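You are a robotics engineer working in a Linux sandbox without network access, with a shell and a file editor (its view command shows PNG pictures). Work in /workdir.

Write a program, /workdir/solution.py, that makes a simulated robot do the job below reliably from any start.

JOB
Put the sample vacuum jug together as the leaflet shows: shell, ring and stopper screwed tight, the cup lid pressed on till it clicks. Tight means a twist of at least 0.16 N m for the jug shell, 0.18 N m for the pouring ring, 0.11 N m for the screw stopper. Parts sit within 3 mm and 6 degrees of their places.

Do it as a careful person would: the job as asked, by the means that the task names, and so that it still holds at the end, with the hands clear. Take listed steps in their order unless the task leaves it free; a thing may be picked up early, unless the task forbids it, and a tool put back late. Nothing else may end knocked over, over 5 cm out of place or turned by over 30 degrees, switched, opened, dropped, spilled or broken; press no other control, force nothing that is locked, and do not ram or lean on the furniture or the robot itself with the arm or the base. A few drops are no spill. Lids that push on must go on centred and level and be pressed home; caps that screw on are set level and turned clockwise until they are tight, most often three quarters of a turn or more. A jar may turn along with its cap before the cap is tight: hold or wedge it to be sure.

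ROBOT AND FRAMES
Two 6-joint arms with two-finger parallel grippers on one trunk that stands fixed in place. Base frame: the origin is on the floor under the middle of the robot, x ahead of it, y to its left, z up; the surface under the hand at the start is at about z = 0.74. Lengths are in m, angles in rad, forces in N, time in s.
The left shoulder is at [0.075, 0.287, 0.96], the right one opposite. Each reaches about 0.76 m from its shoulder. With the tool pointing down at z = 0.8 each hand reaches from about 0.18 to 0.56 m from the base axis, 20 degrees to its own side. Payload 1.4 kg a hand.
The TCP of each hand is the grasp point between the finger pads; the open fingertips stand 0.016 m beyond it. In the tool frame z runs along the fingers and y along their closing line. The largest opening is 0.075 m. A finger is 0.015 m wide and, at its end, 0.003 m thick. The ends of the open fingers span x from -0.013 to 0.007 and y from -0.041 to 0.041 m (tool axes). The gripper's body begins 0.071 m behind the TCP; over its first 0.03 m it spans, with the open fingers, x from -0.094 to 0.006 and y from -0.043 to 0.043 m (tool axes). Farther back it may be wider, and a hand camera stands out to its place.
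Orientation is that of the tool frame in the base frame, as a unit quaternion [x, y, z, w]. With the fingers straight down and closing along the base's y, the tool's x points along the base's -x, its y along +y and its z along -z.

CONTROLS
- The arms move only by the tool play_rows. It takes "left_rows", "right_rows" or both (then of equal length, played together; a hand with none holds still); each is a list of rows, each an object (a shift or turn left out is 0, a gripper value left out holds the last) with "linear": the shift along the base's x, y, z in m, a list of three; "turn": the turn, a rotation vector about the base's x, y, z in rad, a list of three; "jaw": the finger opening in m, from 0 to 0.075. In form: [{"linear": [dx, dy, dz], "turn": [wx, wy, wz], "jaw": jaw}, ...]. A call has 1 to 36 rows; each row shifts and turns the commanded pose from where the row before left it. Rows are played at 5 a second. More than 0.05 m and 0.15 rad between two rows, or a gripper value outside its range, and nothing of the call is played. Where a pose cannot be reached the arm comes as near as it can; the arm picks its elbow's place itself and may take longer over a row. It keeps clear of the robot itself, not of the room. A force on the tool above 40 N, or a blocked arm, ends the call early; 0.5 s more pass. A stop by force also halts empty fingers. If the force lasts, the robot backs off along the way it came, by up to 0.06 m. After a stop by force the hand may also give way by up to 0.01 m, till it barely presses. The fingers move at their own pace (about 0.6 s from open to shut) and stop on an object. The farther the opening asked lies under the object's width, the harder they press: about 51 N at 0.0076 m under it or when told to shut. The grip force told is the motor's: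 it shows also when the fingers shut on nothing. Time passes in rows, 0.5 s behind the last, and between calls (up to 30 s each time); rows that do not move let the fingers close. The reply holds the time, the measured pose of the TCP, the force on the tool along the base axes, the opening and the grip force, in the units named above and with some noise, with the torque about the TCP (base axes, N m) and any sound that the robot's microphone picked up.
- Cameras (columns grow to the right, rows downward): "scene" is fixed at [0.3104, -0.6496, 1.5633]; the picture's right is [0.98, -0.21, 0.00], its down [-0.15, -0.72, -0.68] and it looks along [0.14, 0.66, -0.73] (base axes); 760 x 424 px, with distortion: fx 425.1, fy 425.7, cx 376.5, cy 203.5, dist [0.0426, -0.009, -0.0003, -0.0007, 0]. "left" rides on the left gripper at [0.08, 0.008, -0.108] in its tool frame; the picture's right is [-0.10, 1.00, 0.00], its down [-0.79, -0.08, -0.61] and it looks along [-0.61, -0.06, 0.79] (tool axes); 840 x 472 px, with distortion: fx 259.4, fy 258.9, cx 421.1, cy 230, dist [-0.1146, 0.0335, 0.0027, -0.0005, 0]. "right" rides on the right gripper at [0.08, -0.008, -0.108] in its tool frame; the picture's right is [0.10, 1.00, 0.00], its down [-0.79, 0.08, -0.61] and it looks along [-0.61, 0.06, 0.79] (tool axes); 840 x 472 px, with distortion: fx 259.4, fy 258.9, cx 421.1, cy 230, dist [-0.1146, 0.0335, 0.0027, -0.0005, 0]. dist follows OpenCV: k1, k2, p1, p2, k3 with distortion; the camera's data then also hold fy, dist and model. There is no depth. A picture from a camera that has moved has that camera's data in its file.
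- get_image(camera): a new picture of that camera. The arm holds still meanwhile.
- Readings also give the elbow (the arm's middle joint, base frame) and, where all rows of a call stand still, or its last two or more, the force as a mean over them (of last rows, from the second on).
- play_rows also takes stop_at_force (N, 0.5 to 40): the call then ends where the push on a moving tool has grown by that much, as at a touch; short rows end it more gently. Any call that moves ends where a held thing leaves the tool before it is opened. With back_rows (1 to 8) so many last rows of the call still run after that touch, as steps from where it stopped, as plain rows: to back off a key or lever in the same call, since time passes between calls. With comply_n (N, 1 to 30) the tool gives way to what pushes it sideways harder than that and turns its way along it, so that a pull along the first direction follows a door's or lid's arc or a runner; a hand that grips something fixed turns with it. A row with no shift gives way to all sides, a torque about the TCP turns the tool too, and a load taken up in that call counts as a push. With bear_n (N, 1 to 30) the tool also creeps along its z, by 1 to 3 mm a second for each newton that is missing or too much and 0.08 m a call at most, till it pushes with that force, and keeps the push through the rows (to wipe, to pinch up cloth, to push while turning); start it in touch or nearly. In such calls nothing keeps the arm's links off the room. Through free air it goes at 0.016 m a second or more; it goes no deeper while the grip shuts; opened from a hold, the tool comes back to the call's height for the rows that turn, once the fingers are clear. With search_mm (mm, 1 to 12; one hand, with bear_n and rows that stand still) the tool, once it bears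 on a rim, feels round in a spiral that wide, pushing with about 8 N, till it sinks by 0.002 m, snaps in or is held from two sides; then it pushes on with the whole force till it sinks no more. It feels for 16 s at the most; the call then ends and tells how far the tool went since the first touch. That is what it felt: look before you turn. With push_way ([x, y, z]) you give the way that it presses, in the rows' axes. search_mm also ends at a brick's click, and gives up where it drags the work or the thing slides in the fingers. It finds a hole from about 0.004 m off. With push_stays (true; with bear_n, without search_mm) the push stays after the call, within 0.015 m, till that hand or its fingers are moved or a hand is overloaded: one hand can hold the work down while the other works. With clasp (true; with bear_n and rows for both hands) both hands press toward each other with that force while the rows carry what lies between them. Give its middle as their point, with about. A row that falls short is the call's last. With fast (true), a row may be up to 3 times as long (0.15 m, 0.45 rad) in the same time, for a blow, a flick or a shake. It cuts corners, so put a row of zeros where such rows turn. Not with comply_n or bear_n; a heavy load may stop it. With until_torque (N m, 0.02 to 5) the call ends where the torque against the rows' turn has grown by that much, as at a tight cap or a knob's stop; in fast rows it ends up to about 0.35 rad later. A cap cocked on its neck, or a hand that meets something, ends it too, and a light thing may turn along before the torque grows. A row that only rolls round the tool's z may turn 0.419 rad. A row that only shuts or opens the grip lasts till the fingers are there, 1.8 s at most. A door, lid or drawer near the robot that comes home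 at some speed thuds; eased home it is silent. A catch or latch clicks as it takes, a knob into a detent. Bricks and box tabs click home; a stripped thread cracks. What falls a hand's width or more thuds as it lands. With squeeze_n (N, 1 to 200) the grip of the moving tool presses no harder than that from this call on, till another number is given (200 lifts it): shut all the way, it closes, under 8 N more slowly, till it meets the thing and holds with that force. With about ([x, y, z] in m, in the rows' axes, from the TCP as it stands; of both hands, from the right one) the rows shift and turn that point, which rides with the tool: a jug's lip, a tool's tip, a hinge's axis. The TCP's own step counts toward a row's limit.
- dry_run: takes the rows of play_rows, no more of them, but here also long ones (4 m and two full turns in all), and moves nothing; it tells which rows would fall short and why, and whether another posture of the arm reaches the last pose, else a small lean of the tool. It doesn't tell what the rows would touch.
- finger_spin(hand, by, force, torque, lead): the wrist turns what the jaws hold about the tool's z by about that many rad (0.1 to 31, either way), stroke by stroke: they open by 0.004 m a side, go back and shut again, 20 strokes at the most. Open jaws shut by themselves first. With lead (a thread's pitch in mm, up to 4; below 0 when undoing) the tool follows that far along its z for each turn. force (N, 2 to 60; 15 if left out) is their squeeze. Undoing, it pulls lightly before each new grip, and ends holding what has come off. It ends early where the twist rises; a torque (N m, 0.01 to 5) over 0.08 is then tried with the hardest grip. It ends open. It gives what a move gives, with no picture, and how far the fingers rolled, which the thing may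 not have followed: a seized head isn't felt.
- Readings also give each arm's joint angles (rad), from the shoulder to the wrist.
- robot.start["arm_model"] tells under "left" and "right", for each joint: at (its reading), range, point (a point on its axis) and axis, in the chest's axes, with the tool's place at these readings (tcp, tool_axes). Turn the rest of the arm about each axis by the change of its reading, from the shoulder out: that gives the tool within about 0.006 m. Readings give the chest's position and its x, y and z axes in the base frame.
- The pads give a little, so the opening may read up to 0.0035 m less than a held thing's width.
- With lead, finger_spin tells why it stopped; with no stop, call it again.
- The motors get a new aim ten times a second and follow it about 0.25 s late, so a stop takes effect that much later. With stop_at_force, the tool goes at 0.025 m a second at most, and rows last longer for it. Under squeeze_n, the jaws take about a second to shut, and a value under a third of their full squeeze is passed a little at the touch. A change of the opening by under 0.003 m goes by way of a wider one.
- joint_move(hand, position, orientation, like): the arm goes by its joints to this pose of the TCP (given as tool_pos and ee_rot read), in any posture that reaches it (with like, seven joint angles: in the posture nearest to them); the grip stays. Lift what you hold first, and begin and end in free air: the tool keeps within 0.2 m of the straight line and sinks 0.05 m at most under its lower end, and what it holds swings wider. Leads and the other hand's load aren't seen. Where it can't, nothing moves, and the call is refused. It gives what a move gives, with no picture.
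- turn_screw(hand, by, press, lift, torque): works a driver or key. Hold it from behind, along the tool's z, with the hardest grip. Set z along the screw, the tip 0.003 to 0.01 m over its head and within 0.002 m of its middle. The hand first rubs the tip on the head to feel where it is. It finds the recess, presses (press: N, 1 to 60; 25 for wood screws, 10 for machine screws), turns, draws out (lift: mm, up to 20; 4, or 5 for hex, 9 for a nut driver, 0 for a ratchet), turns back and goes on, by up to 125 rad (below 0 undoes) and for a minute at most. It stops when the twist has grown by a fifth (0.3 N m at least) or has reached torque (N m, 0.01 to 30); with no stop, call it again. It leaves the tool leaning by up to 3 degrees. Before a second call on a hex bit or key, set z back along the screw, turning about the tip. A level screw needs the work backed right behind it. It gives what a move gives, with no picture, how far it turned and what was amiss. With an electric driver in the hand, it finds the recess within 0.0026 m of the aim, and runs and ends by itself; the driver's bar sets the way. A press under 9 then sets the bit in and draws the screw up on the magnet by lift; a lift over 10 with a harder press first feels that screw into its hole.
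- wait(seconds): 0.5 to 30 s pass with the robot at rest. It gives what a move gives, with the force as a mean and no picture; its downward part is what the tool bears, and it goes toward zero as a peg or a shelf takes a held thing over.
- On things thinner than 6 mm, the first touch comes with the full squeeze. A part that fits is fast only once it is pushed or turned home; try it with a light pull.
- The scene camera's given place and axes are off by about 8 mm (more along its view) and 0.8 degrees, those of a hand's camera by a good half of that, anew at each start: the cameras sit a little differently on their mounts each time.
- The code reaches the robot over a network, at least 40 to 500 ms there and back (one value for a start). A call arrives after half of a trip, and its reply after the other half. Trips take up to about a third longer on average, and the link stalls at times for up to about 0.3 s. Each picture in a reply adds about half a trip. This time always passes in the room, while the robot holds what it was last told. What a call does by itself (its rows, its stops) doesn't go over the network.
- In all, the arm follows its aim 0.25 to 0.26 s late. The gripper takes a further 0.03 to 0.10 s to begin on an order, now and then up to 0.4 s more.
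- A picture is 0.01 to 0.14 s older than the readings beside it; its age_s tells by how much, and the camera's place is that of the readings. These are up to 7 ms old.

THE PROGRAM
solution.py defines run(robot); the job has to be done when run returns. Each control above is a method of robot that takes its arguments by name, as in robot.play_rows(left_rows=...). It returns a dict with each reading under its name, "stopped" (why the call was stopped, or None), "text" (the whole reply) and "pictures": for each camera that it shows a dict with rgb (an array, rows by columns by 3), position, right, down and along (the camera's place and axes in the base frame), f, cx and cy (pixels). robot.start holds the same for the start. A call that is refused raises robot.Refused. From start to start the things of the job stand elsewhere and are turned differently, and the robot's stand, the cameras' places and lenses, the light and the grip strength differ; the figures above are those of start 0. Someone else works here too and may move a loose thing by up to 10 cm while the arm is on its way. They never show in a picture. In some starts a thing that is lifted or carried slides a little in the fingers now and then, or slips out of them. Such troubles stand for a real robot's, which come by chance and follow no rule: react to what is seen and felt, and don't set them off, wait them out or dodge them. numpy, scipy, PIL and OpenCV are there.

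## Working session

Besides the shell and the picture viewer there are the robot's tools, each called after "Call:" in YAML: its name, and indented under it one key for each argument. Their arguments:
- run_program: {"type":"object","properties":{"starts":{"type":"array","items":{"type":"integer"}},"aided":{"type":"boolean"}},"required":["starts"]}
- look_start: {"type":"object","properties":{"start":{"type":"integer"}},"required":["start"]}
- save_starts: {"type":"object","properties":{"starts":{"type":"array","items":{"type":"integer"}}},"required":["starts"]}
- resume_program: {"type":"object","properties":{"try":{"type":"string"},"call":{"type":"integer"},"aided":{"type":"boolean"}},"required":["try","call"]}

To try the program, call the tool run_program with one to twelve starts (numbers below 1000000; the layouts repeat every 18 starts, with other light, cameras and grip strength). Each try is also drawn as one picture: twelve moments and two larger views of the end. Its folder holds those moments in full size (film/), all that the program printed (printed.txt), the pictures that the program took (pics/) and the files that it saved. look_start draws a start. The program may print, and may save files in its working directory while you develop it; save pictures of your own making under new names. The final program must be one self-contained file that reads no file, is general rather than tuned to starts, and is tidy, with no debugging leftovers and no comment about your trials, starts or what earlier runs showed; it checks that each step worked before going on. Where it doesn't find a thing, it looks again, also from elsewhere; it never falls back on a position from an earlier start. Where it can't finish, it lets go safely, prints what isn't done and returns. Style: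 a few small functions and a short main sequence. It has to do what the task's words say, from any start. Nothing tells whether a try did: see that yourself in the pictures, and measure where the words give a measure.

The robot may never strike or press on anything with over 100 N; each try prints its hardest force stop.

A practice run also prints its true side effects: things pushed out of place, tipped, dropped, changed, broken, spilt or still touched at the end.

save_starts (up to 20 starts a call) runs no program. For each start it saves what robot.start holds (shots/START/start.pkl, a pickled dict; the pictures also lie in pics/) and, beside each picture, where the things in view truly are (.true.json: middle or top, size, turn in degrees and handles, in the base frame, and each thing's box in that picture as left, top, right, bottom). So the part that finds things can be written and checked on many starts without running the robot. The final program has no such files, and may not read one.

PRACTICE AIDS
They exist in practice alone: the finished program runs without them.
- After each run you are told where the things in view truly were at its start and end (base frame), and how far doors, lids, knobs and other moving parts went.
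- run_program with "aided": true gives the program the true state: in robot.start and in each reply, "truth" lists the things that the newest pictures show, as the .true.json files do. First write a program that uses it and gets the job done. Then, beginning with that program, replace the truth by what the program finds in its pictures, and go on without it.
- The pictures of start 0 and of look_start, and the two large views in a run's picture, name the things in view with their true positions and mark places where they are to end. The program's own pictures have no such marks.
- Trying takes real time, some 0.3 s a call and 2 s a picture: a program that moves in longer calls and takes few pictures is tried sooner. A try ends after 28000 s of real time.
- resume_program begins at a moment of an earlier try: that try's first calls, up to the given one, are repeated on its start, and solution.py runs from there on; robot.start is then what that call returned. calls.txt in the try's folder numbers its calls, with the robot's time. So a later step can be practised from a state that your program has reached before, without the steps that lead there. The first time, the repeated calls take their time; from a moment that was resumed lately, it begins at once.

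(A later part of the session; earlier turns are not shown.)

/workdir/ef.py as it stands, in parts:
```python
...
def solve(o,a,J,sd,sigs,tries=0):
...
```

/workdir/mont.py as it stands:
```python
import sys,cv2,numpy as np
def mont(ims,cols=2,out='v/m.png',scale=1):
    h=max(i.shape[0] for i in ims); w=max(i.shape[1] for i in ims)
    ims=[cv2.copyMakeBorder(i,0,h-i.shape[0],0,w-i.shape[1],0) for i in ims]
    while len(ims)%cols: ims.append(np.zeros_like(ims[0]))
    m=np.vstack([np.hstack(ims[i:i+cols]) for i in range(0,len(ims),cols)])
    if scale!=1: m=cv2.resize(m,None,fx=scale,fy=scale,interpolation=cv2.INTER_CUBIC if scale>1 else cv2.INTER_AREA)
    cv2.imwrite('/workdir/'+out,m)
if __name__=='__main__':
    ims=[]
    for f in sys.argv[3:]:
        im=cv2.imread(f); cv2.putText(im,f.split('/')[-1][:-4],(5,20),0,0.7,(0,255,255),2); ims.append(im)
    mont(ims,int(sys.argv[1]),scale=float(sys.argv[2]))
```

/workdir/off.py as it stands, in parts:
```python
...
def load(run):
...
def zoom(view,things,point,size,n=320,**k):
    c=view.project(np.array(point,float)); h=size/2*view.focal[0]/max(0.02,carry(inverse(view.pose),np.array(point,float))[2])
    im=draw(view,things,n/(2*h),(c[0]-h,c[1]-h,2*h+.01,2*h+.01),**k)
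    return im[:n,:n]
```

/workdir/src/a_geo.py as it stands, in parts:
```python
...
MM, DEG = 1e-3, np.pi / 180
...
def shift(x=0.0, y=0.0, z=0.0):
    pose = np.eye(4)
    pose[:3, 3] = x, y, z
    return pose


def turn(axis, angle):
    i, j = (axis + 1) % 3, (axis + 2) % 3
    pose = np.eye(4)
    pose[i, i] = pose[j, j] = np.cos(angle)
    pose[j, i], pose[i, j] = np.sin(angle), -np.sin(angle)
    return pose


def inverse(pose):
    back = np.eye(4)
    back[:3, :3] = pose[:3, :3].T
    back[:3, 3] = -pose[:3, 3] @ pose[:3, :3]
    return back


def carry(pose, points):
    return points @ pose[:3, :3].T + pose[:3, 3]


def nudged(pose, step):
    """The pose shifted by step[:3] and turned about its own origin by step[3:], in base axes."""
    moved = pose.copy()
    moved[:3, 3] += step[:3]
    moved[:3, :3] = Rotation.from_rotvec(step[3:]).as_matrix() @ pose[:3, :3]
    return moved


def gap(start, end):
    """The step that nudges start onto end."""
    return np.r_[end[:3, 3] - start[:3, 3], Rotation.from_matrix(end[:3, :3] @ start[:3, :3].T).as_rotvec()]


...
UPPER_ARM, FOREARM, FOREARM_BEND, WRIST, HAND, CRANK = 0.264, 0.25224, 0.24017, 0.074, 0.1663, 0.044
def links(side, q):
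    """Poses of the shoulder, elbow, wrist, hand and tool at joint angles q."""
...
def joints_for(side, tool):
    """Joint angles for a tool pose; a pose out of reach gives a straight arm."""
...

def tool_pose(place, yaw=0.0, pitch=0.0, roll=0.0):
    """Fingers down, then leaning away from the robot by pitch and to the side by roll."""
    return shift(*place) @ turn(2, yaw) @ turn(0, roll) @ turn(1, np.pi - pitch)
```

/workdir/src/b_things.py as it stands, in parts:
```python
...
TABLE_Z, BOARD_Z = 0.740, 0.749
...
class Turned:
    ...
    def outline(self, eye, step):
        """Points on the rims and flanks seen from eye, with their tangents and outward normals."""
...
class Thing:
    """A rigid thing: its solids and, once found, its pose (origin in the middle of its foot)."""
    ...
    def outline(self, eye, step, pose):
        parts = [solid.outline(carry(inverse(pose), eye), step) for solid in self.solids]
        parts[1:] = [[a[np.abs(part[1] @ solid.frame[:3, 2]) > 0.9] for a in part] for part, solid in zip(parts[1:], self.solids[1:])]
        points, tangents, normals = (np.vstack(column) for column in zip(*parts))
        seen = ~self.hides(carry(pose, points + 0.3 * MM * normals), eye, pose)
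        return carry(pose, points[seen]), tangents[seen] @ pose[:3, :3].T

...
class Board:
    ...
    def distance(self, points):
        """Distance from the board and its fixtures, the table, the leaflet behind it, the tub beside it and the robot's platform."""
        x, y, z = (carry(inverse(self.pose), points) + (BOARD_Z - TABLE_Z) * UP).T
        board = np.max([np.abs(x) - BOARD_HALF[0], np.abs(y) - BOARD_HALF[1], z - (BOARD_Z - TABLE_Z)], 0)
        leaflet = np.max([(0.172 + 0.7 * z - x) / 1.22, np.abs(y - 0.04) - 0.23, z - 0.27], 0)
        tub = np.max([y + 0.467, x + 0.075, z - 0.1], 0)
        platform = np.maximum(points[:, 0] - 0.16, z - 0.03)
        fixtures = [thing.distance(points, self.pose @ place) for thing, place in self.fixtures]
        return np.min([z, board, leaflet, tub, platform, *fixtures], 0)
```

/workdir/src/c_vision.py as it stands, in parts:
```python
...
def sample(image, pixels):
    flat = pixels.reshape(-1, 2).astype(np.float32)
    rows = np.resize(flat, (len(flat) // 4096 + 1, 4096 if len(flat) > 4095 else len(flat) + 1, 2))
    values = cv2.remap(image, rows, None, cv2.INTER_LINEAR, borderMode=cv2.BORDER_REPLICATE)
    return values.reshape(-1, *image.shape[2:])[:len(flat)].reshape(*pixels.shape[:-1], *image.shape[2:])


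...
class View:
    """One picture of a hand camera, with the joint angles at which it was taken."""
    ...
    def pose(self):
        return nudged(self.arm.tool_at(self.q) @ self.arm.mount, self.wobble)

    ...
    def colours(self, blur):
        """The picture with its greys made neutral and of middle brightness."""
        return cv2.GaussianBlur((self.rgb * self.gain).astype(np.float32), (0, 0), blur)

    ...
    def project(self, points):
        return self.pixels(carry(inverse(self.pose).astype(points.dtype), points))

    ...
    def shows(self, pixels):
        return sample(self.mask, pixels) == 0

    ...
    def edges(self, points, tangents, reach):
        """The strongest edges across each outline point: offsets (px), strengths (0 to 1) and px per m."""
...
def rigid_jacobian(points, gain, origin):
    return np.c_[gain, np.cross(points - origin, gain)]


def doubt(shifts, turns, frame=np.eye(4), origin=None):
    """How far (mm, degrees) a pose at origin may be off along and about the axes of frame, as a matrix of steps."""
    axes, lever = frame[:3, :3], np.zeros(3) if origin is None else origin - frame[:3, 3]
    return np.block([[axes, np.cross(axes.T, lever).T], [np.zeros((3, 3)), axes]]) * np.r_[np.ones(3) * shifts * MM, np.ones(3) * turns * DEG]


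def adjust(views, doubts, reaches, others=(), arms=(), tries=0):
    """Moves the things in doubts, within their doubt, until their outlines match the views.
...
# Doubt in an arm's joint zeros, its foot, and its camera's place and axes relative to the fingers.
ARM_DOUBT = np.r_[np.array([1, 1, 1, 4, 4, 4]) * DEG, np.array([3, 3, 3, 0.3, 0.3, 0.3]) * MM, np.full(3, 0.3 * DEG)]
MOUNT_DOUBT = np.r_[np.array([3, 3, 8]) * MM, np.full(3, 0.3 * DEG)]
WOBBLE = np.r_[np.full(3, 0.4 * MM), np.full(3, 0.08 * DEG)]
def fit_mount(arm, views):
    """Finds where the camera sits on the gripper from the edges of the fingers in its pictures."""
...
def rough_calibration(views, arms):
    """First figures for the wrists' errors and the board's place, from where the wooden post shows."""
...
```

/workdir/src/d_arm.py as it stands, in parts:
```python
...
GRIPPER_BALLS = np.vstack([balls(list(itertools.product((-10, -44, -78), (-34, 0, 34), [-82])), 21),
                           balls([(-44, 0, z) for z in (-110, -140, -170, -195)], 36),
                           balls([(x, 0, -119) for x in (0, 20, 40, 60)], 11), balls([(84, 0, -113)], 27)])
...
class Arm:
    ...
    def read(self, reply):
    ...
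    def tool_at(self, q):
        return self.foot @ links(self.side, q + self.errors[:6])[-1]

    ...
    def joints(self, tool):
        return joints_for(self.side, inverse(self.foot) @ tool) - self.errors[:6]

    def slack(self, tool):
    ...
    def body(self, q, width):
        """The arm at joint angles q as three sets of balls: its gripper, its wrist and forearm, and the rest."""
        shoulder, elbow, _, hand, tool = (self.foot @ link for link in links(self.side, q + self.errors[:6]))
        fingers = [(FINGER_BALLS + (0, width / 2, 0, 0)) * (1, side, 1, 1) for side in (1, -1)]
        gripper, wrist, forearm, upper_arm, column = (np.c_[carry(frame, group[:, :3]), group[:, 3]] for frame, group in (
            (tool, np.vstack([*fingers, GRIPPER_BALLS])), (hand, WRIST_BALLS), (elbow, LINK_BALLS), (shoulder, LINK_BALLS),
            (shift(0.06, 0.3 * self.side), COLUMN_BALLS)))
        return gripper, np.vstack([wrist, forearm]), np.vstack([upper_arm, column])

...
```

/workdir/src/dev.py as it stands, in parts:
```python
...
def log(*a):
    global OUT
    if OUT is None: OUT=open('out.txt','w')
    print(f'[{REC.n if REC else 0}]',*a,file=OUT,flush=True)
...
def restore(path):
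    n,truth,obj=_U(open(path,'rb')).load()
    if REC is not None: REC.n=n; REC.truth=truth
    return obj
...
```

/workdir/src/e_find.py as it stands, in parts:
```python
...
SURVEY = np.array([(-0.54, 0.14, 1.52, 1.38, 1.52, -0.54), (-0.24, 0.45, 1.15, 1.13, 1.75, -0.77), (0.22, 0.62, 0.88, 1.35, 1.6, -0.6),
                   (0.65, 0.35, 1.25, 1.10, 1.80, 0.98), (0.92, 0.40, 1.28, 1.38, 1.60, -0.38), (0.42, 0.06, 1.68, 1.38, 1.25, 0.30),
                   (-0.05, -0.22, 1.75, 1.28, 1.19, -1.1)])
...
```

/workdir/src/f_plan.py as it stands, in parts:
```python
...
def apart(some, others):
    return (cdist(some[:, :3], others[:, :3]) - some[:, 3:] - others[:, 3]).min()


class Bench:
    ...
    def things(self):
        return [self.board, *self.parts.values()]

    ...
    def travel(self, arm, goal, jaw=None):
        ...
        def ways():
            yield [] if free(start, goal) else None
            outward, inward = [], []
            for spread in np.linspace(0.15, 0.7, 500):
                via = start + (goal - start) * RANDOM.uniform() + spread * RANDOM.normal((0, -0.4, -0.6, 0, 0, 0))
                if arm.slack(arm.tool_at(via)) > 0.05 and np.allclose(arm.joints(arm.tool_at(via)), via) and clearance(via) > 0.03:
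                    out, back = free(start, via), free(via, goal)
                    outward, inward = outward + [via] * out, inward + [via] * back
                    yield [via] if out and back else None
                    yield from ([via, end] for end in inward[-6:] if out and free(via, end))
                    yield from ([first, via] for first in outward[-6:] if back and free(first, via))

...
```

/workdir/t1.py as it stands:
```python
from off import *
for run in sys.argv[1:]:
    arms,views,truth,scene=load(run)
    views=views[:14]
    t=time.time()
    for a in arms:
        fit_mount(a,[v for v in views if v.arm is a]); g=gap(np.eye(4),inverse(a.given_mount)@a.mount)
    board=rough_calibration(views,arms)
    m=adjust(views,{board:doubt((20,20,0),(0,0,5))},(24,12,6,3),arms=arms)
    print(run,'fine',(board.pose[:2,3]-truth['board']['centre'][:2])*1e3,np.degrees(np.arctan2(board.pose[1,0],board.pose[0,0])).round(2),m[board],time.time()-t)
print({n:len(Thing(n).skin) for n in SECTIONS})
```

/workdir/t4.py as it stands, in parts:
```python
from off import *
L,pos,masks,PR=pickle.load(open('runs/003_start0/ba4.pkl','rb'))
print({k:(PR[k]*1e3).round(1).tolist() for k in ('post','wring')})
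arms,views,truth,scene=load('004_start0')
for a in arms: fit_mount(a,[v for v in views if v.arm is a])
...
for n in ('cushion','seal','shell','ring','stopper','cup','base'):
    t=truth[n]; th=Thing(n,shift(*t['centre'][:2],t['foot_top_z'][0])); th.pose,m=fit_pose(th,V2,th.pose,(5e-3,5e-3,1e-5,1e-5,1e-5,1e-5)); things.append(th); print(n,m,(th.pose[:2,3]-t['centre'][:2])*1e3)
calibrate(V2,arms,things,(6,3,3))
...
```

View /workdir/v/m.png

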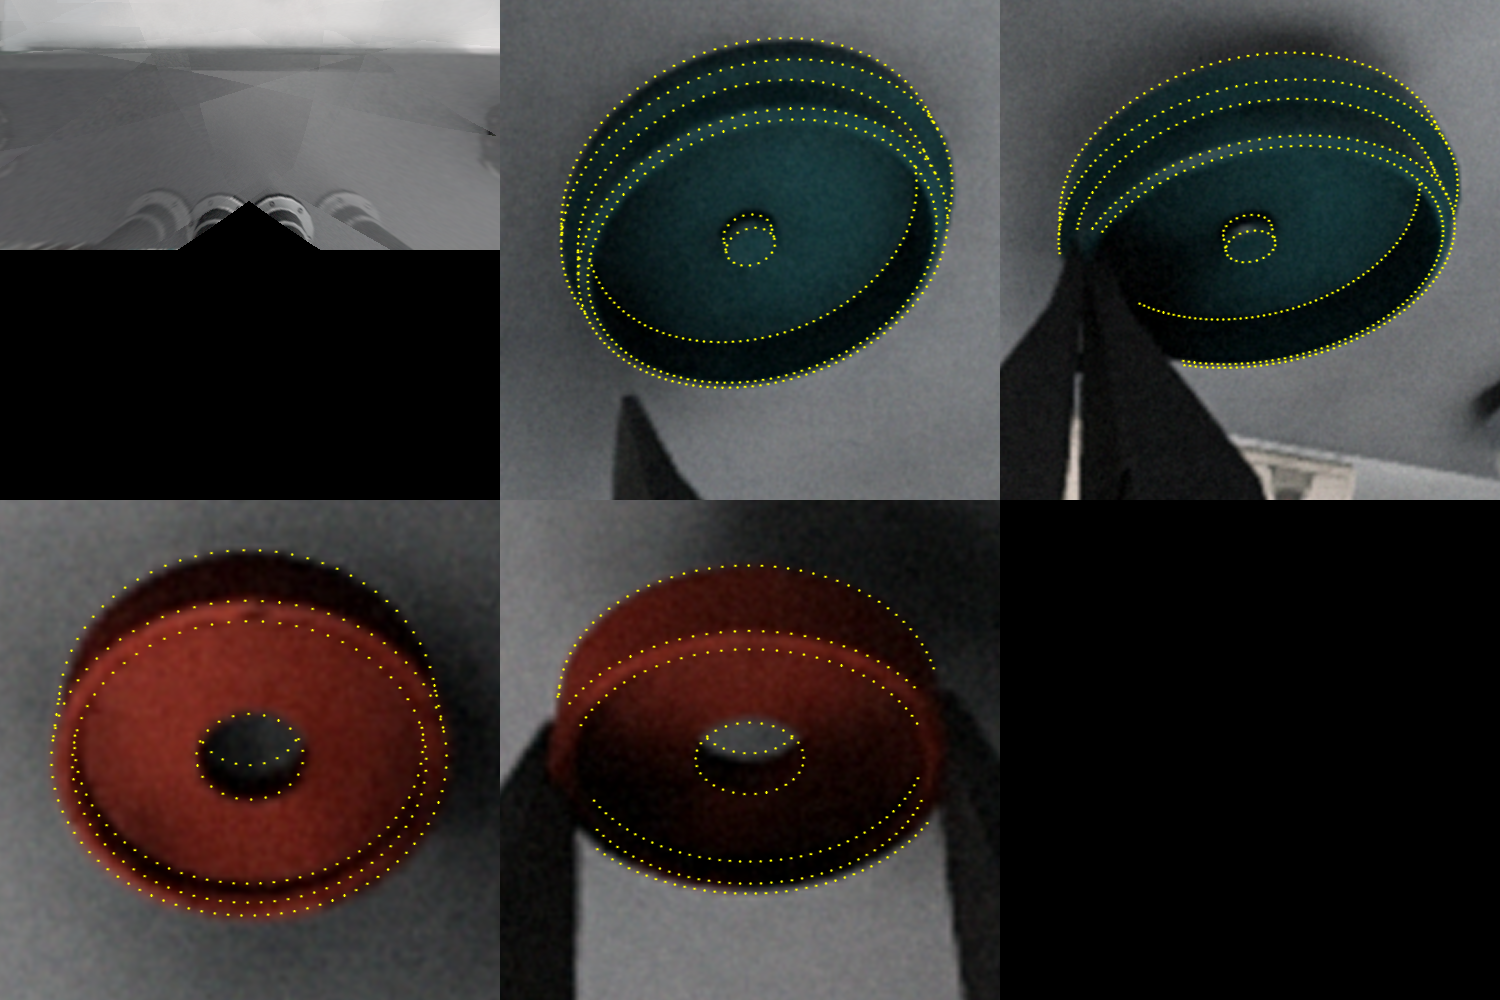

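```bash
cd /workdir && cat > t10.py <<'EOF'
from off import *
L,pos,masks,PR=pickle.load(open('runs/003_start0/ba4.pkl','rb'))
arms,views,truth,scene=load('004_start0')
for a in arms: fit_mount(a,[v for v in views if v.arm is a])
board=rough_calibration(views,arms); adjust(views,{board:doubt((20,20,0),(0,0,5))},(24,12,6,3),arms=arms)
V2=[]
for l in L:
    a=arms[l['cam']=='right']; pic=dict(l['pic']); pic.update(f=259.4,fy=258.9,cx=421.1,cy=230.,dist=np.array([-0.1146,0.0335,0.0027,-0.0005,0]))
    V2.append(View(a,pic,l['read'][a.name+'_width']))
# free cameras against the truth-placed scene
board.pose=shift(.555,-.08,BOARD_Z); things=[board]
for n in ('cushion','seal','shell','ring','stopper','cup','base'):
    t=truth[n]; things.append(Thing(n,shift(*t['centre'][:2],t['foot_top_z'][0])))
D=[]
for v in views+V2:
    v.doubt=WOBBLE*15
    m=adjust([v],{t:doubt(0,0) for t in things},(10,4,2.5,2.5),tries=100)
    # information matrix of the camera pose
    H=np.zeros((6,6))
    for t in things:
        p,tg=v.outline(t,t.pose,things)
        if len(p)>5:
            o,s,g=v.edges(p,tg,2.5); ok=(s*(np.abs(o)<1)).max(1)>0.3; J=rigid_jacobian(p,g,v.pose[:3,3])[ok]; H+=J.T@J
    D.append((v.arm.side,v.q,v.pose,H,v in views,v.arm.seen_mount))
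pickle.dump(D,open('v/D0.pkl','wb'))
EOF
python3 t10.py; cat > t11.py <<'EOF'
from off import *
D=pickle.load(open('v/D0.pkl','rb'))
def torques(side,q):
    sh,el,wr,ha,to=links(side,q)
    m=[(1.2,carry(sh,np.array([0,0,.13]))),(0.9,carry(el,np.array([0,0,.13]))),(0.45,carry(wr,np.array([-.03,0,.05]))),(1.0,carry(ha,np.array([0,0,.05])))]
    g=np.array([0,0,-9.81]); out=[0]
    for k,(F,ax) in enumerate(((sh,sh[:3,1]),(el,el[:3,1]),(wr,wr[:3,1]),(ha,-side*ha[:3,0]))):
        out.append(sum(np.cross(p-F[:3,3],mm*g)@ax for mm,p in m[k:]))
    return np.array(out+[0])
def fit(rows,flex,fixed=None,quiet=False):
    def res(x):
        r=[]
        for side,q,C,H,sv,M in rows:
            c=x[15:21]*flex if fixed is None else fixed
            T=shift(*x[6:9])@links(side,q+x[:6]+c*torques(side,q))[-1]@nudged(np.eye(4),x[9:15])@M
            cov=np.linalg.inv(H/1.5**2+np.eye(6)*100)+np.diag((WOBBLE*.6)**2)
            r.append(np.linalg.solve(np.linalg.cholesky(cov),gap(T,C)))
        return np.r_[np.ravel(r),x[:6]/(5*DEG),x[6:9]/.02,x[9:12]/.0005,x[12:15]/(.4*DEG),x[15:]/0.02]
    s=least_squares(res,np.zeros(21),x_scale=.01,loss='soft_l1'); x=s.x
    sd=np.sqrt(np.diag(np.linalg.inv(s.jac.T@s.jac)))
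    print(len(rows),'cost',round(s.cost,1),'dq',x[:6]/DEG,'foot',x[6:9]*1e3,'mount',x[9:12]*1e3,x[12:15]/DEG,'flex deg/Nm',x[16:20]/DEG*flex,sd[16:20]/DEG*flex)
    return x
for side in (1,-1):
    rows=[d for d in D if d[0]==side]
    fit(rows,0); x=fit(rows,1)
    fit([d for d in rows if d[4]],0); fit([d for d in rows if not d[4]],0)
print(np.array([torques(1,q) for q in SURVEY]).std(0))
EOF
python3 t11.py
```

```text
33 cost 238.1 dq [ 0.989 -0.051  0.122  2.044  2.969 -1.43 ] foot [ 8.736 -3.214 -2.737] mount [-0.052 -0.126 -1.707] [0.144 0.125 0.07 ] flex deg/Nm [0. 0. 0. 0.] [0. 0. 0. 0.]
33 cost 199.4 dq [ 0.974 -0.691  1.273  1.573  2.943 -1.469] foot [ 9.249 -3.629 -1.428] mount [-0.056 -0.07  -0.512] [0.121 0.133 0.043] flex deg/Nm [ 0.047 -0.143  0.532  0.021] [0.009 0.058 0.085 0.224]
7 cost 54.0 dq [ 0.926  0.281 -1.834  3.728  2.747 -1.678] foot [ 9.179 -3.606 -7.175] mount [ 0.172  0.753 -0.059] [ 0.039  0.036 -0.222] flex deg/Nm [0. 0. 0. 0.] [0. 0. 0. 0.]
26 cost 162.6 dq [ 1.048 -0.148  0.195  2.024  3.047 -1.399] foot [ 8.891 -3.265 -3.135] mount [-0.115 -0.159 -1.8  ] [0.176 0.163 0.085] flex deg/Nm [0. 0. 0. 0.] [0. 0. 0. 0.]
33 cost 222.4 dq [-0.204 -0.202  0.06   5.677 -0.347  3.12 ] foot [21.95  -2.941 -5.884] mount [-0.023  0.373 -0.737] [ 0.308  0.099 -0.138] flex deg/Nm [0. 0. 0. 0.] [0. 0. 0. 0.]
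33 cost 182.1 dq [-0.082 -0.944  1.163  5.258 -0.261  3.248] foot [23.162 -2.978 -5.331] mount [-0.018  0.376 -0.527] [ 0.243  0.114 -0.138] flex deg/Nm [ 0.063 -0.135  0.505  0.048] [0.009 0.06  0.092 0.169]
7 cost 45.6 dq [-0.211  0.236 -2.232  7.517 -0.387  2.994] foot [ 21.833  -2.554 -12.468] mount [ 0.165  0.06  -0.161] [ 0.303  0.09  -0.013] flex deg/Nm [0. 0. 0. 0.] [0. 0. 0. 0.]
26 cost 169.3 dq [-0.173 -0.246  0.168  5.616 -0.316  3.129] foot [22.084 -3.032 -5.633] mount [-0.116  0.314 -0.668] [ 0.302  0.109 -0.119] flex deg/Nm [0. 0. 0. 0.] [0. 0. 0. 0.]
[0.    1.954 0.173 0.212 0.099 0.   ]
```

```bash
cd /workdir && cat > t12.py <<'EOF'
from off import *
D=pickle.load(open('v/D0.pkl','rb'))
def feats(q): return np.array([np.sin(q[1]),np.sin(q[1]+q[2]-FOREARM_BEND),np.sin(q[1]+q[2]+q[3])*np.sin(q[4]),np.cos(q[1]+q[2]+q[3])*np.cos(q[4])])
def flex(q,c):
    a,b,w,r=feats(q)
    return np.array([0,c[0]*(7.6*a+4.7*b+1.4*w),c[1]*(4.7*b+1.4*w),c[2]*1.4*w,c[3]*r,0])*DEG
def model(x,c,side,q,M): return shift(*x[6:9])@links(side,q+x[:6]+flex(q,c))[-1]@nudged(np.eye(4),x[9:15])@M
def resid(x,c,rows,s123):
    r=[]
    for side,q,C,H,sv,M in rows:
        cov=np.linalg.inv(H/1.5**2+np.eye(6)*100)+np.diag((WOBBLE*.8)**2)
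        r.append(np.linalg.solve(np.linalg.cholesky(cov),gap(model(x,c,side,q,M),C)))
    return np.r_[np.ravel(r),x[:3]/(s123*DEG),x[3:6]/(5*DEG),x[6:9]/.02,x[9:12]/.0003,x[12:15]/(.3*DEG)]
R={sd:[d for d in D if d[0]==sd] for sd in (1,-1)}
for name,f in (('none',lambda p:np.zeros(4)),('free',lambda p:p),('tied',lambda p:np.array([p[0],p[0],p[2],0]))):
    s=least_squares(lambda x:np.r_[resid(x[:15],f(x[30:]),R[1],1),resid(x[15:30],f(x[30:]),R[-1],1),x[30:]/2],np.zeros(34),x_scale=.01,loss='soft_l1'); c=f(s.x[30:])
    print(name,round(s.cost,1),c,s.x[:6]/DEG,s.x[15:21]/DEG,s.x[6:12]*1e3,s.x[21:27]*1e3)
    for s123 in (1,0.3):
      for sd in (1,-1):
        x=least_squares(lambda x:resid(x,c,[d for d in R[sd] if d[4]],s123),np.zeros(15),x_scale=.01,loss='soft_l1').x
        E=np.array([np.r_[d[2][2,3],gap(model(x,c,sd,d[1],d[5])@inverse(d[5]),d[2]@inverse(d[5]))] for d in R[sd] if not d[4]]); lo=E[:,0]<np.sort(E[:,0])[6]
        print('   survey only',s123,sd,x[:3]/DEG,'low',E[lo,1:4].mean(0)*1e3,'rms',np.sqrt((E[:,1:4]**2).mean(0))*1e3)
EOF
python3 t12.py
```

```text
none 355.8 [0. 0. 0. 0.] [ 0.972 -0.058  0.115  2.033  2.983 -1.44 ] [-0.204 -0.178  0.031  5.664 -0.313  3.138] [ 8.239 -3.19  -2.204 -0.114 -0.096 -0.922] [21.461 -2.924 -5.488 -0.123  0.242 -0.25 ]
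   survey only 1 1 [ 0.866  0.073 -0.313] low [-0.459  1.08  -1.081] rms [1.31  1.009 0.948]
   survey only 1 -1 [-0.227  0.135 -1.184] low [-0.435 -2.17  -0.603] rms [0.955 1.389 0.755]
   survey only 0.3 1 [ 0.835  0.023 -0.041] low [-0.175  0.811 -1.132] rms [1.262 0.932 0.956]
   survey only 0.3 -1 [-0.229  0.014 -0.274] low [ 0.82  -1.141 -0.711] rms [0.708 0.977 0.672]
free 295.7 [ 0.052 -0.116  0.524 -0.017] [ 0.958 -0.71   1.096  1.643  2.961 -1.494] [-0.101 -0.764  0.936  5.328 -0.254  3.252] [ 8.857 -3.704 -1.209 -0.068 -0.037 -0.175] [22.469 -3.023 -4.97  -0.104  0.257 -0.083]
   survey only 1 1 [ 1.014 -0.42   0.662] low [ 0.247  0.583 -0.442] rms [0.851 0.842 0.82 ]
   survey only 1 -1 [-0.091 -0.482  0.092] low [ 0.05  -1.562 -0.097] rms [0.559 1.04  0.746]
   survey only 0.3 1 [ 1.013 -0.325  0.126] low [-0.449  1.178 -0.256] rms [0.995 0.975 0.871]
   survey only 0.3 -1 [-0.083 -0.436 -0.001] low [ 0.034 -1.661 -0.031] rms [0.58  1.085 0.79 ]
tied 302.7 [0.054 0.054 0.344 0.   ] [ 0.967 -0.673  0.194  1.708  2.974 -1.472] [-0.102 -0.763  0.135  5.33  -0.259  3.245] [ 8.597 -3.461 -1.162 -0.134 -0.057 -0.16 ] [22.291 -3.135 -4.645 -0.164  0.248 -0.027]
   survey only 1 1 [ 1.005 -0.472  0.031] low [ 0.42   0.5   -0.812] rms [0.847 0.847 0.819]
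   survey only 1 -1 [-0.09  -0.526 -0.608] low [ 0.081 -1.527 -0.439] rms [0.536 1.021 0.659]
   survey only 0.3 1 [ 0.98  -0.434 -0.007] low [ 0.383  0.574 -0.773] rms [0.86  0.845 0.824]
   survey only 0.3 -1 [-0.095 -0.535 -0.156] low [ 0.783 -0.982 -0.472] rms [0.611 0.834 0.632]
```

```bash
cd /workdir && python3 - <<'EOF'
p='/workdir/src/a_geo.py'; s=open(p).read()
s=s.replace('''def tool_pose(''','''def sag(q):
    """How far the joints give under the arm's own weight, unseen by their readings."""
    upper_arm, forearm, hand = np.sin([q[1], q[1] + q[2] - FOREARM_BEND, q[1] + q[2] + q[3]]) * (1, 1, np.sin(q[4]))
    elbow = 0.25 * forearm + 0.08 * hand
    return np.array([0, 0.41 * upper_arm + elbow - 0.6, elbow - 0.15, 0.48 * hand, 0, 0]) * DEG


def tool_pose(''')
open(p,'w').write(s)
p='/workdir/src/d_arm.py'; s=open(p).read()
s=s.replace("return self.foot @ links(self.side, q + self.errors[:6])[-1]","return self.foot @ links(self.side, q + self.errors[:6] + sag(q))[-1]")
s=s.replace("        return joints_for(self.side, inverse(self.foot) @ tool) - self.errors[:6]\n","        q = joints_for(self.side, inverse(self.foot) @ tool) - self.errors[:6]\n        return q - sag(q)\n")
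s=s.replace("for link in links(self.side, q + self.errors[:6]))","for link in links(self.side, q + self.errors[:6] + sag(q)))")
open(p,'w').write(s)
p='/workdir/src/c_vision.py'; s=open(p).read()
s=s.replace("np.array([1, 1, 1, 4, 4, 4]) * DEG","np.array([0.6, 0.3, 0.25, 4, 4, 4]) * DEG")
open(p,'w').write(s)
p='/workdir/src/f_plan.py'; s=open(p).read()
s=s.replace("np.allclose(arm.joints(arm.tool_at(via)), via)","np.allclose(arm.joints(arm.tool_at(via)), via, atol=0.01)")
open(p,'w').write(s)
EOF
cat > t13.py <<'EOF'
from off import *
D=pickle.load(open('v/D0.pkl','rb'))
arms,views,truth,scene=load('004_start0')
for a in arms: fit_mount(a,[v for v in views if v.arm is a])
board=rough_calibration(views,arms); adjust(views,{board:doubt((20,20,0),(0,0,5))},(24,12,6,3),arms=arms)
def report(tag):
    for a in arms:
        E=np.array([np.r_[d[2][2,3],gap(a.tool_at(d[1]),d[2]@inverse(a.mount))] for d in D if d[0]==a.side and not d[4]]); lo=E[:,0]<np.sort(E[:,0])[6]
        print(tag,a.name,a.errors[:6]/DEG,a.errors[6:12]*1e3,'low',E[lo,1:4].mean(0)*1e3,'mean',E[:,1:4].mean(0)*1e3,E[:,4:].mean(0)/DEG)
    print(board.pose[:2,3]*1e3)
report('board')
ds={board:doubt((20,20,0),(0,0,5))}
for n in ('cushion','seal','shell','ring','stopper','cup','base'):
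    t=truth[n]; ds[Thing(n,shift(*t['centre'][:2],t['foot_top_z'][0]))]=doubt((5,5,0),0)
adjust(views,ds,(6,3,3),arms=arms); report('parts')
for t in list(ds)[1:]: print(t.name,(t.pose[:2,3]-truth[t.name]['centre'][:2])*1e3,end=' ')
EOF
python3 t13.py; python3 t1.py 004_start0 004_start7 004_start11 004_start14 005_start20
```

```text
board left [ 0.692 -0.049  0.026  2.324  2.797 -1.402] [-0.997 -0.287  1.739  0.177  0.187 -0.031] low [-0.105  1.338 -2.431] mean [-0.094  0.257 -1.581] [ 0.186 -0.459 -0.438]
board right [ 0.237 -0.136 -0.12   5.8   -0.266  3.245] [ 1.164  0.234  1.367  0.112  0.113 -0.081] low [-0.147 -0.795 -1.861] mean [-0.727 -0.249 -1.171] [-0.017 -0.193 -0.284]
[554.579 -79.382]
parts left [ 0.758  0.054  0.017  2.103  2.754 -1.477] [-0.442  1.189  0.741  0.252  0.155  0.008] low [-0.011  0.295 -1.406] mean [-0.313 -0.729 -0.762] [ 0.28  -0.351 -0.253]
parts right [ 0.168 -0.026 -0.103  5.672 -0.258  3.196] [ 0.698 -0.797  0.946  0.232  0.056 -0.078] low [ 0.145  0.064 -1.356] mean [-0.568  0.649 -0.793] [-0.101 -0.172 -0.244]
[554.903 -79.907]
cushion [-1.4    0.077] seal [-0.146 -0.516] shell [-1.287  0.823] ring [ 0.431 -0.274] stopper [ 1.339 -0.054] cup [ 0.08  -1.148] base [0.252 0.034] 004_start0 fine [-0.421  0.618] 0.33 0.8273316975999819 2.9345223903656006
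004_start7 fine [ 0.17  -0.576] -0.2 0.8482418109334833 2.792729377746582
004_start11 fine [-1.189  0.443] -0.0 0.8108194077482184 2.713533639907837
004_start14 fine [-0.853  0.193] 0.15 0.8058343816207627 2.4990813732147217
005_start20 fine [-0.541  0.119] -0.1 0.7927178251783068 2.3963944911956787
{'base': 214, 'cushion': 169, 'liner': 465, 'seal': 114, 'shell': 553, 'handle': 393, 'ring': 239, 'stopper': 318, 'cup': 318, 'post': 298, 'socket': 180}
```

```bash
cd /workdir && cat > t14.py <<'EOF'
from off import *
exec(open('src/dev.py').read())
arms,views,board=restore('runs/005_start20/ck_survey.pkl')
q=np.array([1.646,-0.284,2.876,-0.773,2.281,0.108]); g,f,r=arms[1].body(q,0.075)
print(g[-len(GRIPPER_BALLS):][9:]); print(f[:3]); print(apart(g,r),apart(f[:3],r))
ims=[]
for z in (0.62,0.68,0.74):
    x,y=np.meshgrid(np.arange(0.2,-0.3,-0.002),np.arange(0.4,-0.4,-0.002),indexing='ij'); P=np.dstack([x,y,z+0*x])
    A=[np.where(v.shows(v.project(P))[...,None],sample(v.colours(.7),v.project(P)),np.nan) for v in views]
    ims.append((255*(np.nan_to_num(np.nanmean(A,0)).clip(0,255)/255)**0.5).astype('uint8')[:,:,::-1])
ims.append(cv2.resize(cv2.imread('runs/007_start20/film/11_116s.png'),None,fx=.6,fy=.6))
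mont(ims,2)
EOF
python3 t14.py 2>&1 | grep -v -i -e Warn -e nanme
```

```text
[[ 0.091 -0.055  1.     0.036]
 [ 0.072 -0.077  1.006  0.036]
 [ 0.054 -0.099  1.013  0.036]
 [ 0.038 -0.118  1.019  0.036]
 [ 0.083 -0.073  0.959  0.011]
 [ 0.083 -0.078  0.94   0.011]
 [ 0.082 -0.083  0.921  0.011]
 [ 0.081 -0.088  0.901  0.011]
 [ 0.083 -0.09   0.877  0.027]]
[[ 0.054 -0.078  1.067  0.042]
 [ 0.054 -0.072  1.086  0.042]
 [ 0.03  -0.112  1.064  0.042]]
0.08887792259822357 0.10241969116442197
```

View /workdir/v/m.png

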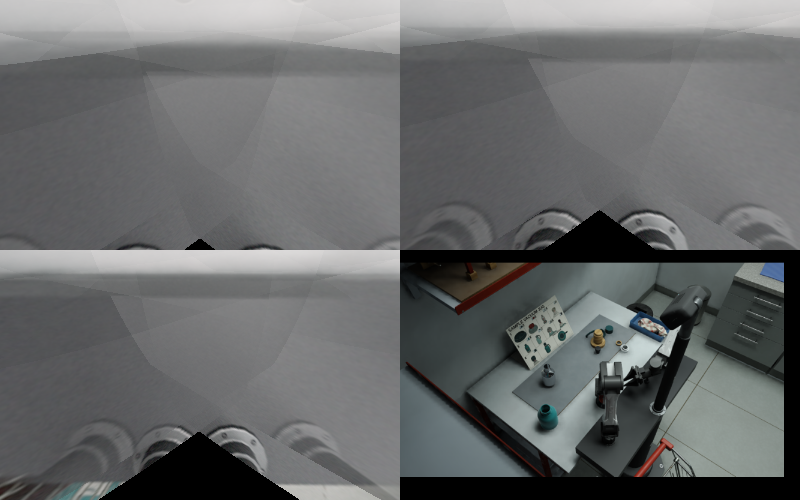

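```bash
cd /workdir && cat > t15.py <<'EOF'
from off import *
ims=[]
for run in ('005_start20','004_start7','004_start0'):
    arms,views,truth,scene=load(run); views=views[:14]
    for a in arms: fit_mount(a,[v for v in views if v.arm is a])
    board=rough_calibration(views,arms); adjust(views,{board:doubt((20,20,0),(0,0,5))},(24,12,6,3),arms=arms)
    z,x,y=np.meshgrid(np.arange(0.95,0.68,-0.001),np.arange(0.0,0.25,0.001),np.arange(-0.4,0.4,0.02),indexing='ij'); P=np.stack([x,y,z],-1)
    S=0;N=0
    for v in views:
        g=np.log(v.colours(0.8).mean(2)+5); u=v.project(P); ok=v.shows(u); 
        d=np.abs(sample(g,v.project(P+(0.0015,0,0)))-sample(g,v.project(P-(0.0015,0,0))))
        S=S+(np.minimum(d,0.15)*ok).sum(2); N=N+ok.sum(2)
    S=S/(N+10); 
    s=S.copy()
    for k in range(3):
        i,j=np.unravel_index(s.argmax(),s.shape); print(run,x[i,j,0],z[i,j,0],s[i,j]); s[max(0,i-25):i+25,max(0,j-10):j+10]=0
    ims.append(cv2.cvtColor((255*S/S.max()).astype('uint8'),cv2.COLOR_GRAY2BGR))
mont(ims,3,scale=1.5)
EOF
python3 t15.py
```

```text
005_start20 0.154 0.7319999999999998 0.13417833689096811
005_start20 0.161 0.7879999999999998 0.12926517833362927
005_start20 0.158 0.7579999999999998 0.12594965602574723
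004_start7 0.188 0.7389999999999998 0.13871919761583643
004_start7 0.162 0.7999999999999998 0.13365192191545353
004_start7 0.148 0.7579999999999998 0.1250286767649096
004_start0 0.161 0.7869999999999998 0.13062363109369388
004_start0 0.153 0.7339999999999998 0.12812106163947137
004_start0 0.157 0.7619999999999998 0.1222373402051333
```

View /workdir/v/m.png

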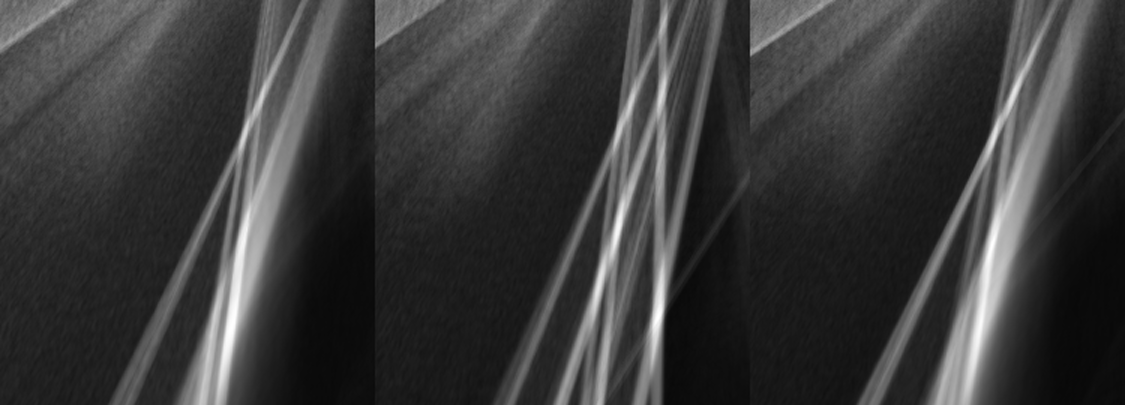

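```bash
cd /workdir
sed -i 's/platform = np.maximum(points\[:, 0\] - 0.16, z - 0.03)/platform = np.maximum(points[:, 0] - 0.164, points[:, 2] - 0.864)/' src/b_things.py
cat >> off.py <<'EOF'
def calibrated(run):
    arms,views,truth,scene=load(run); views=views[:14]
    for a in arms: fit_mount(a,[v for v in views if v.arm is a])
    board=rough_calibration(views,arms); adjust(views,{board:doubt((20,20,0),(0,0,5))},(24,12,6,3),arms=arms)
    return arms,views,truth,board
EOF
cat > t16.py <<'EOF'
from off import *
arms,views,truth,board=calibrated('004_start14')
print(truth['handle']); c=np.array(truth['handle']['centre'])
vs=[v for v in views if v.shows(v.project(c[None]))[0]]
vs.sort(key=lambda v:np.linalg.norm(v.pose[:3,3]-c))
mont([zoom(v,[],c,0.2,420) for v in vs[:6]],3)
EOF
python3 t16.py
```

```text
{'name': 'jug handle', 'centre': [0.435, -0.355, 0.763], 'size': [0.118, 0.062, 0.105], 'yaw': 59.0, 'tilt': 44, 'foot_top_z': [0.685, 0.842]}
```

View /workdir/v/m.png

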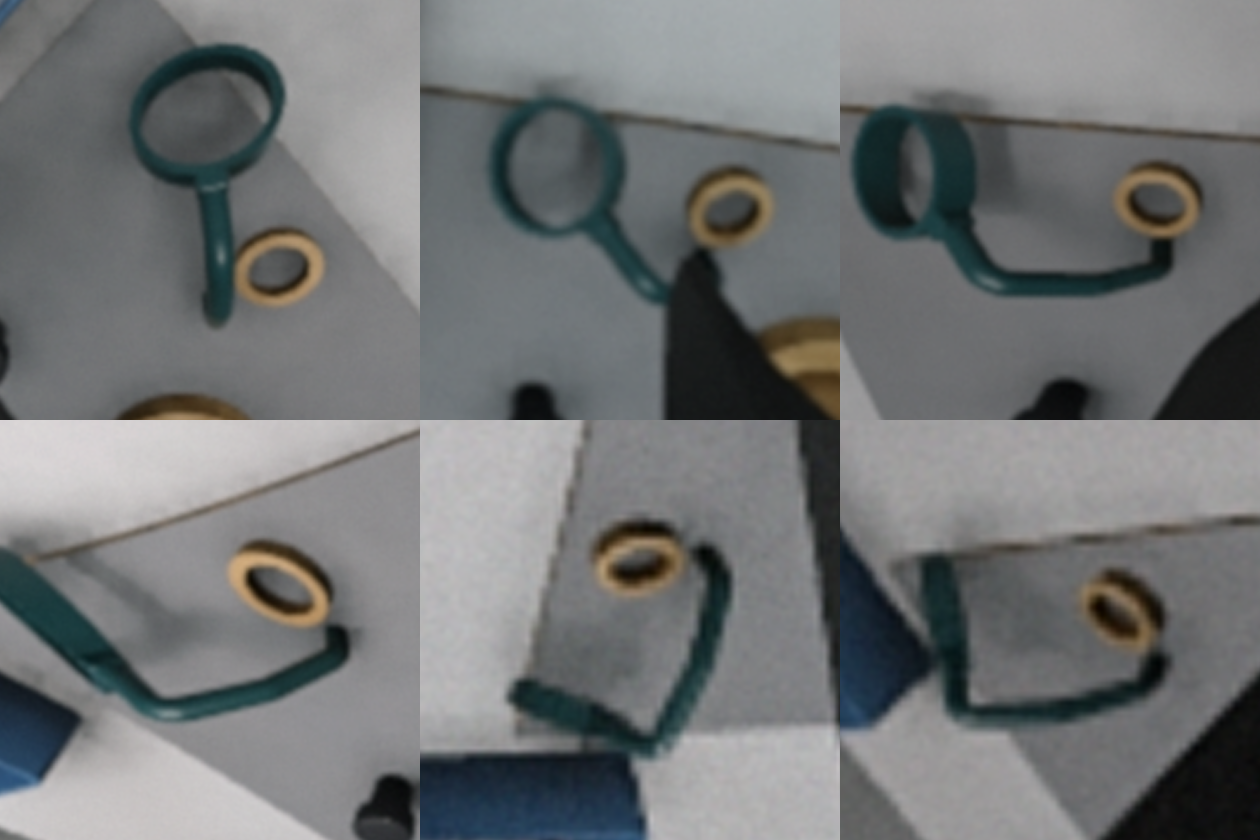

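```bash
cd /workdir && cat > t17.py <<'EOF'
from off import *
ims=[]
for run in ('004_start14','005_start20'):
    arms,views,truth,board=calibrated(run)
    t=truth['handle']; F=shift(*t['centre'])@turn(2,t['yaw']*DEG)@turn(1,-t['tilt']*DEG)
    z,x=np.meshgrid(np.arange(70,-70,-0.2),np.arange(-70,70,0.2),indexing='ij'); P=carry(F,np.dstack([x,0*x,z])*MM)
    A=[];W=[]
    for v in views:
        u=v.project(P); ok=v.shows(u); c=v.colours(0.5); m=sample(np.clip((c[...,1]-c[...,0])/(c[...,1]+c[...,0]+12)/0.3,0,1),u); w=1/np.linalg.norm(v.pose[:3,3]-t['centre'])**2
        A.append(m*ok*w); W.append(ok*w)
    im=cv2.cvtColor((255*(np.sum(A,0)/np.sum(W,0))**2).clip(0,255).astype('uint8'),cv2.COLOR_GRAY2BGR)
    for k in range(0,700,50): im[k,::4]=(0,200,200); im[::4,k]=(0,200,200)
    cv2.rectangle(im,(350-295,350-262),(350+295,350+262),(0,0,255),1)
    ims.append(im)
mont(ims,2)
EOF
python3 t17.py
```

```text
(no output)
```

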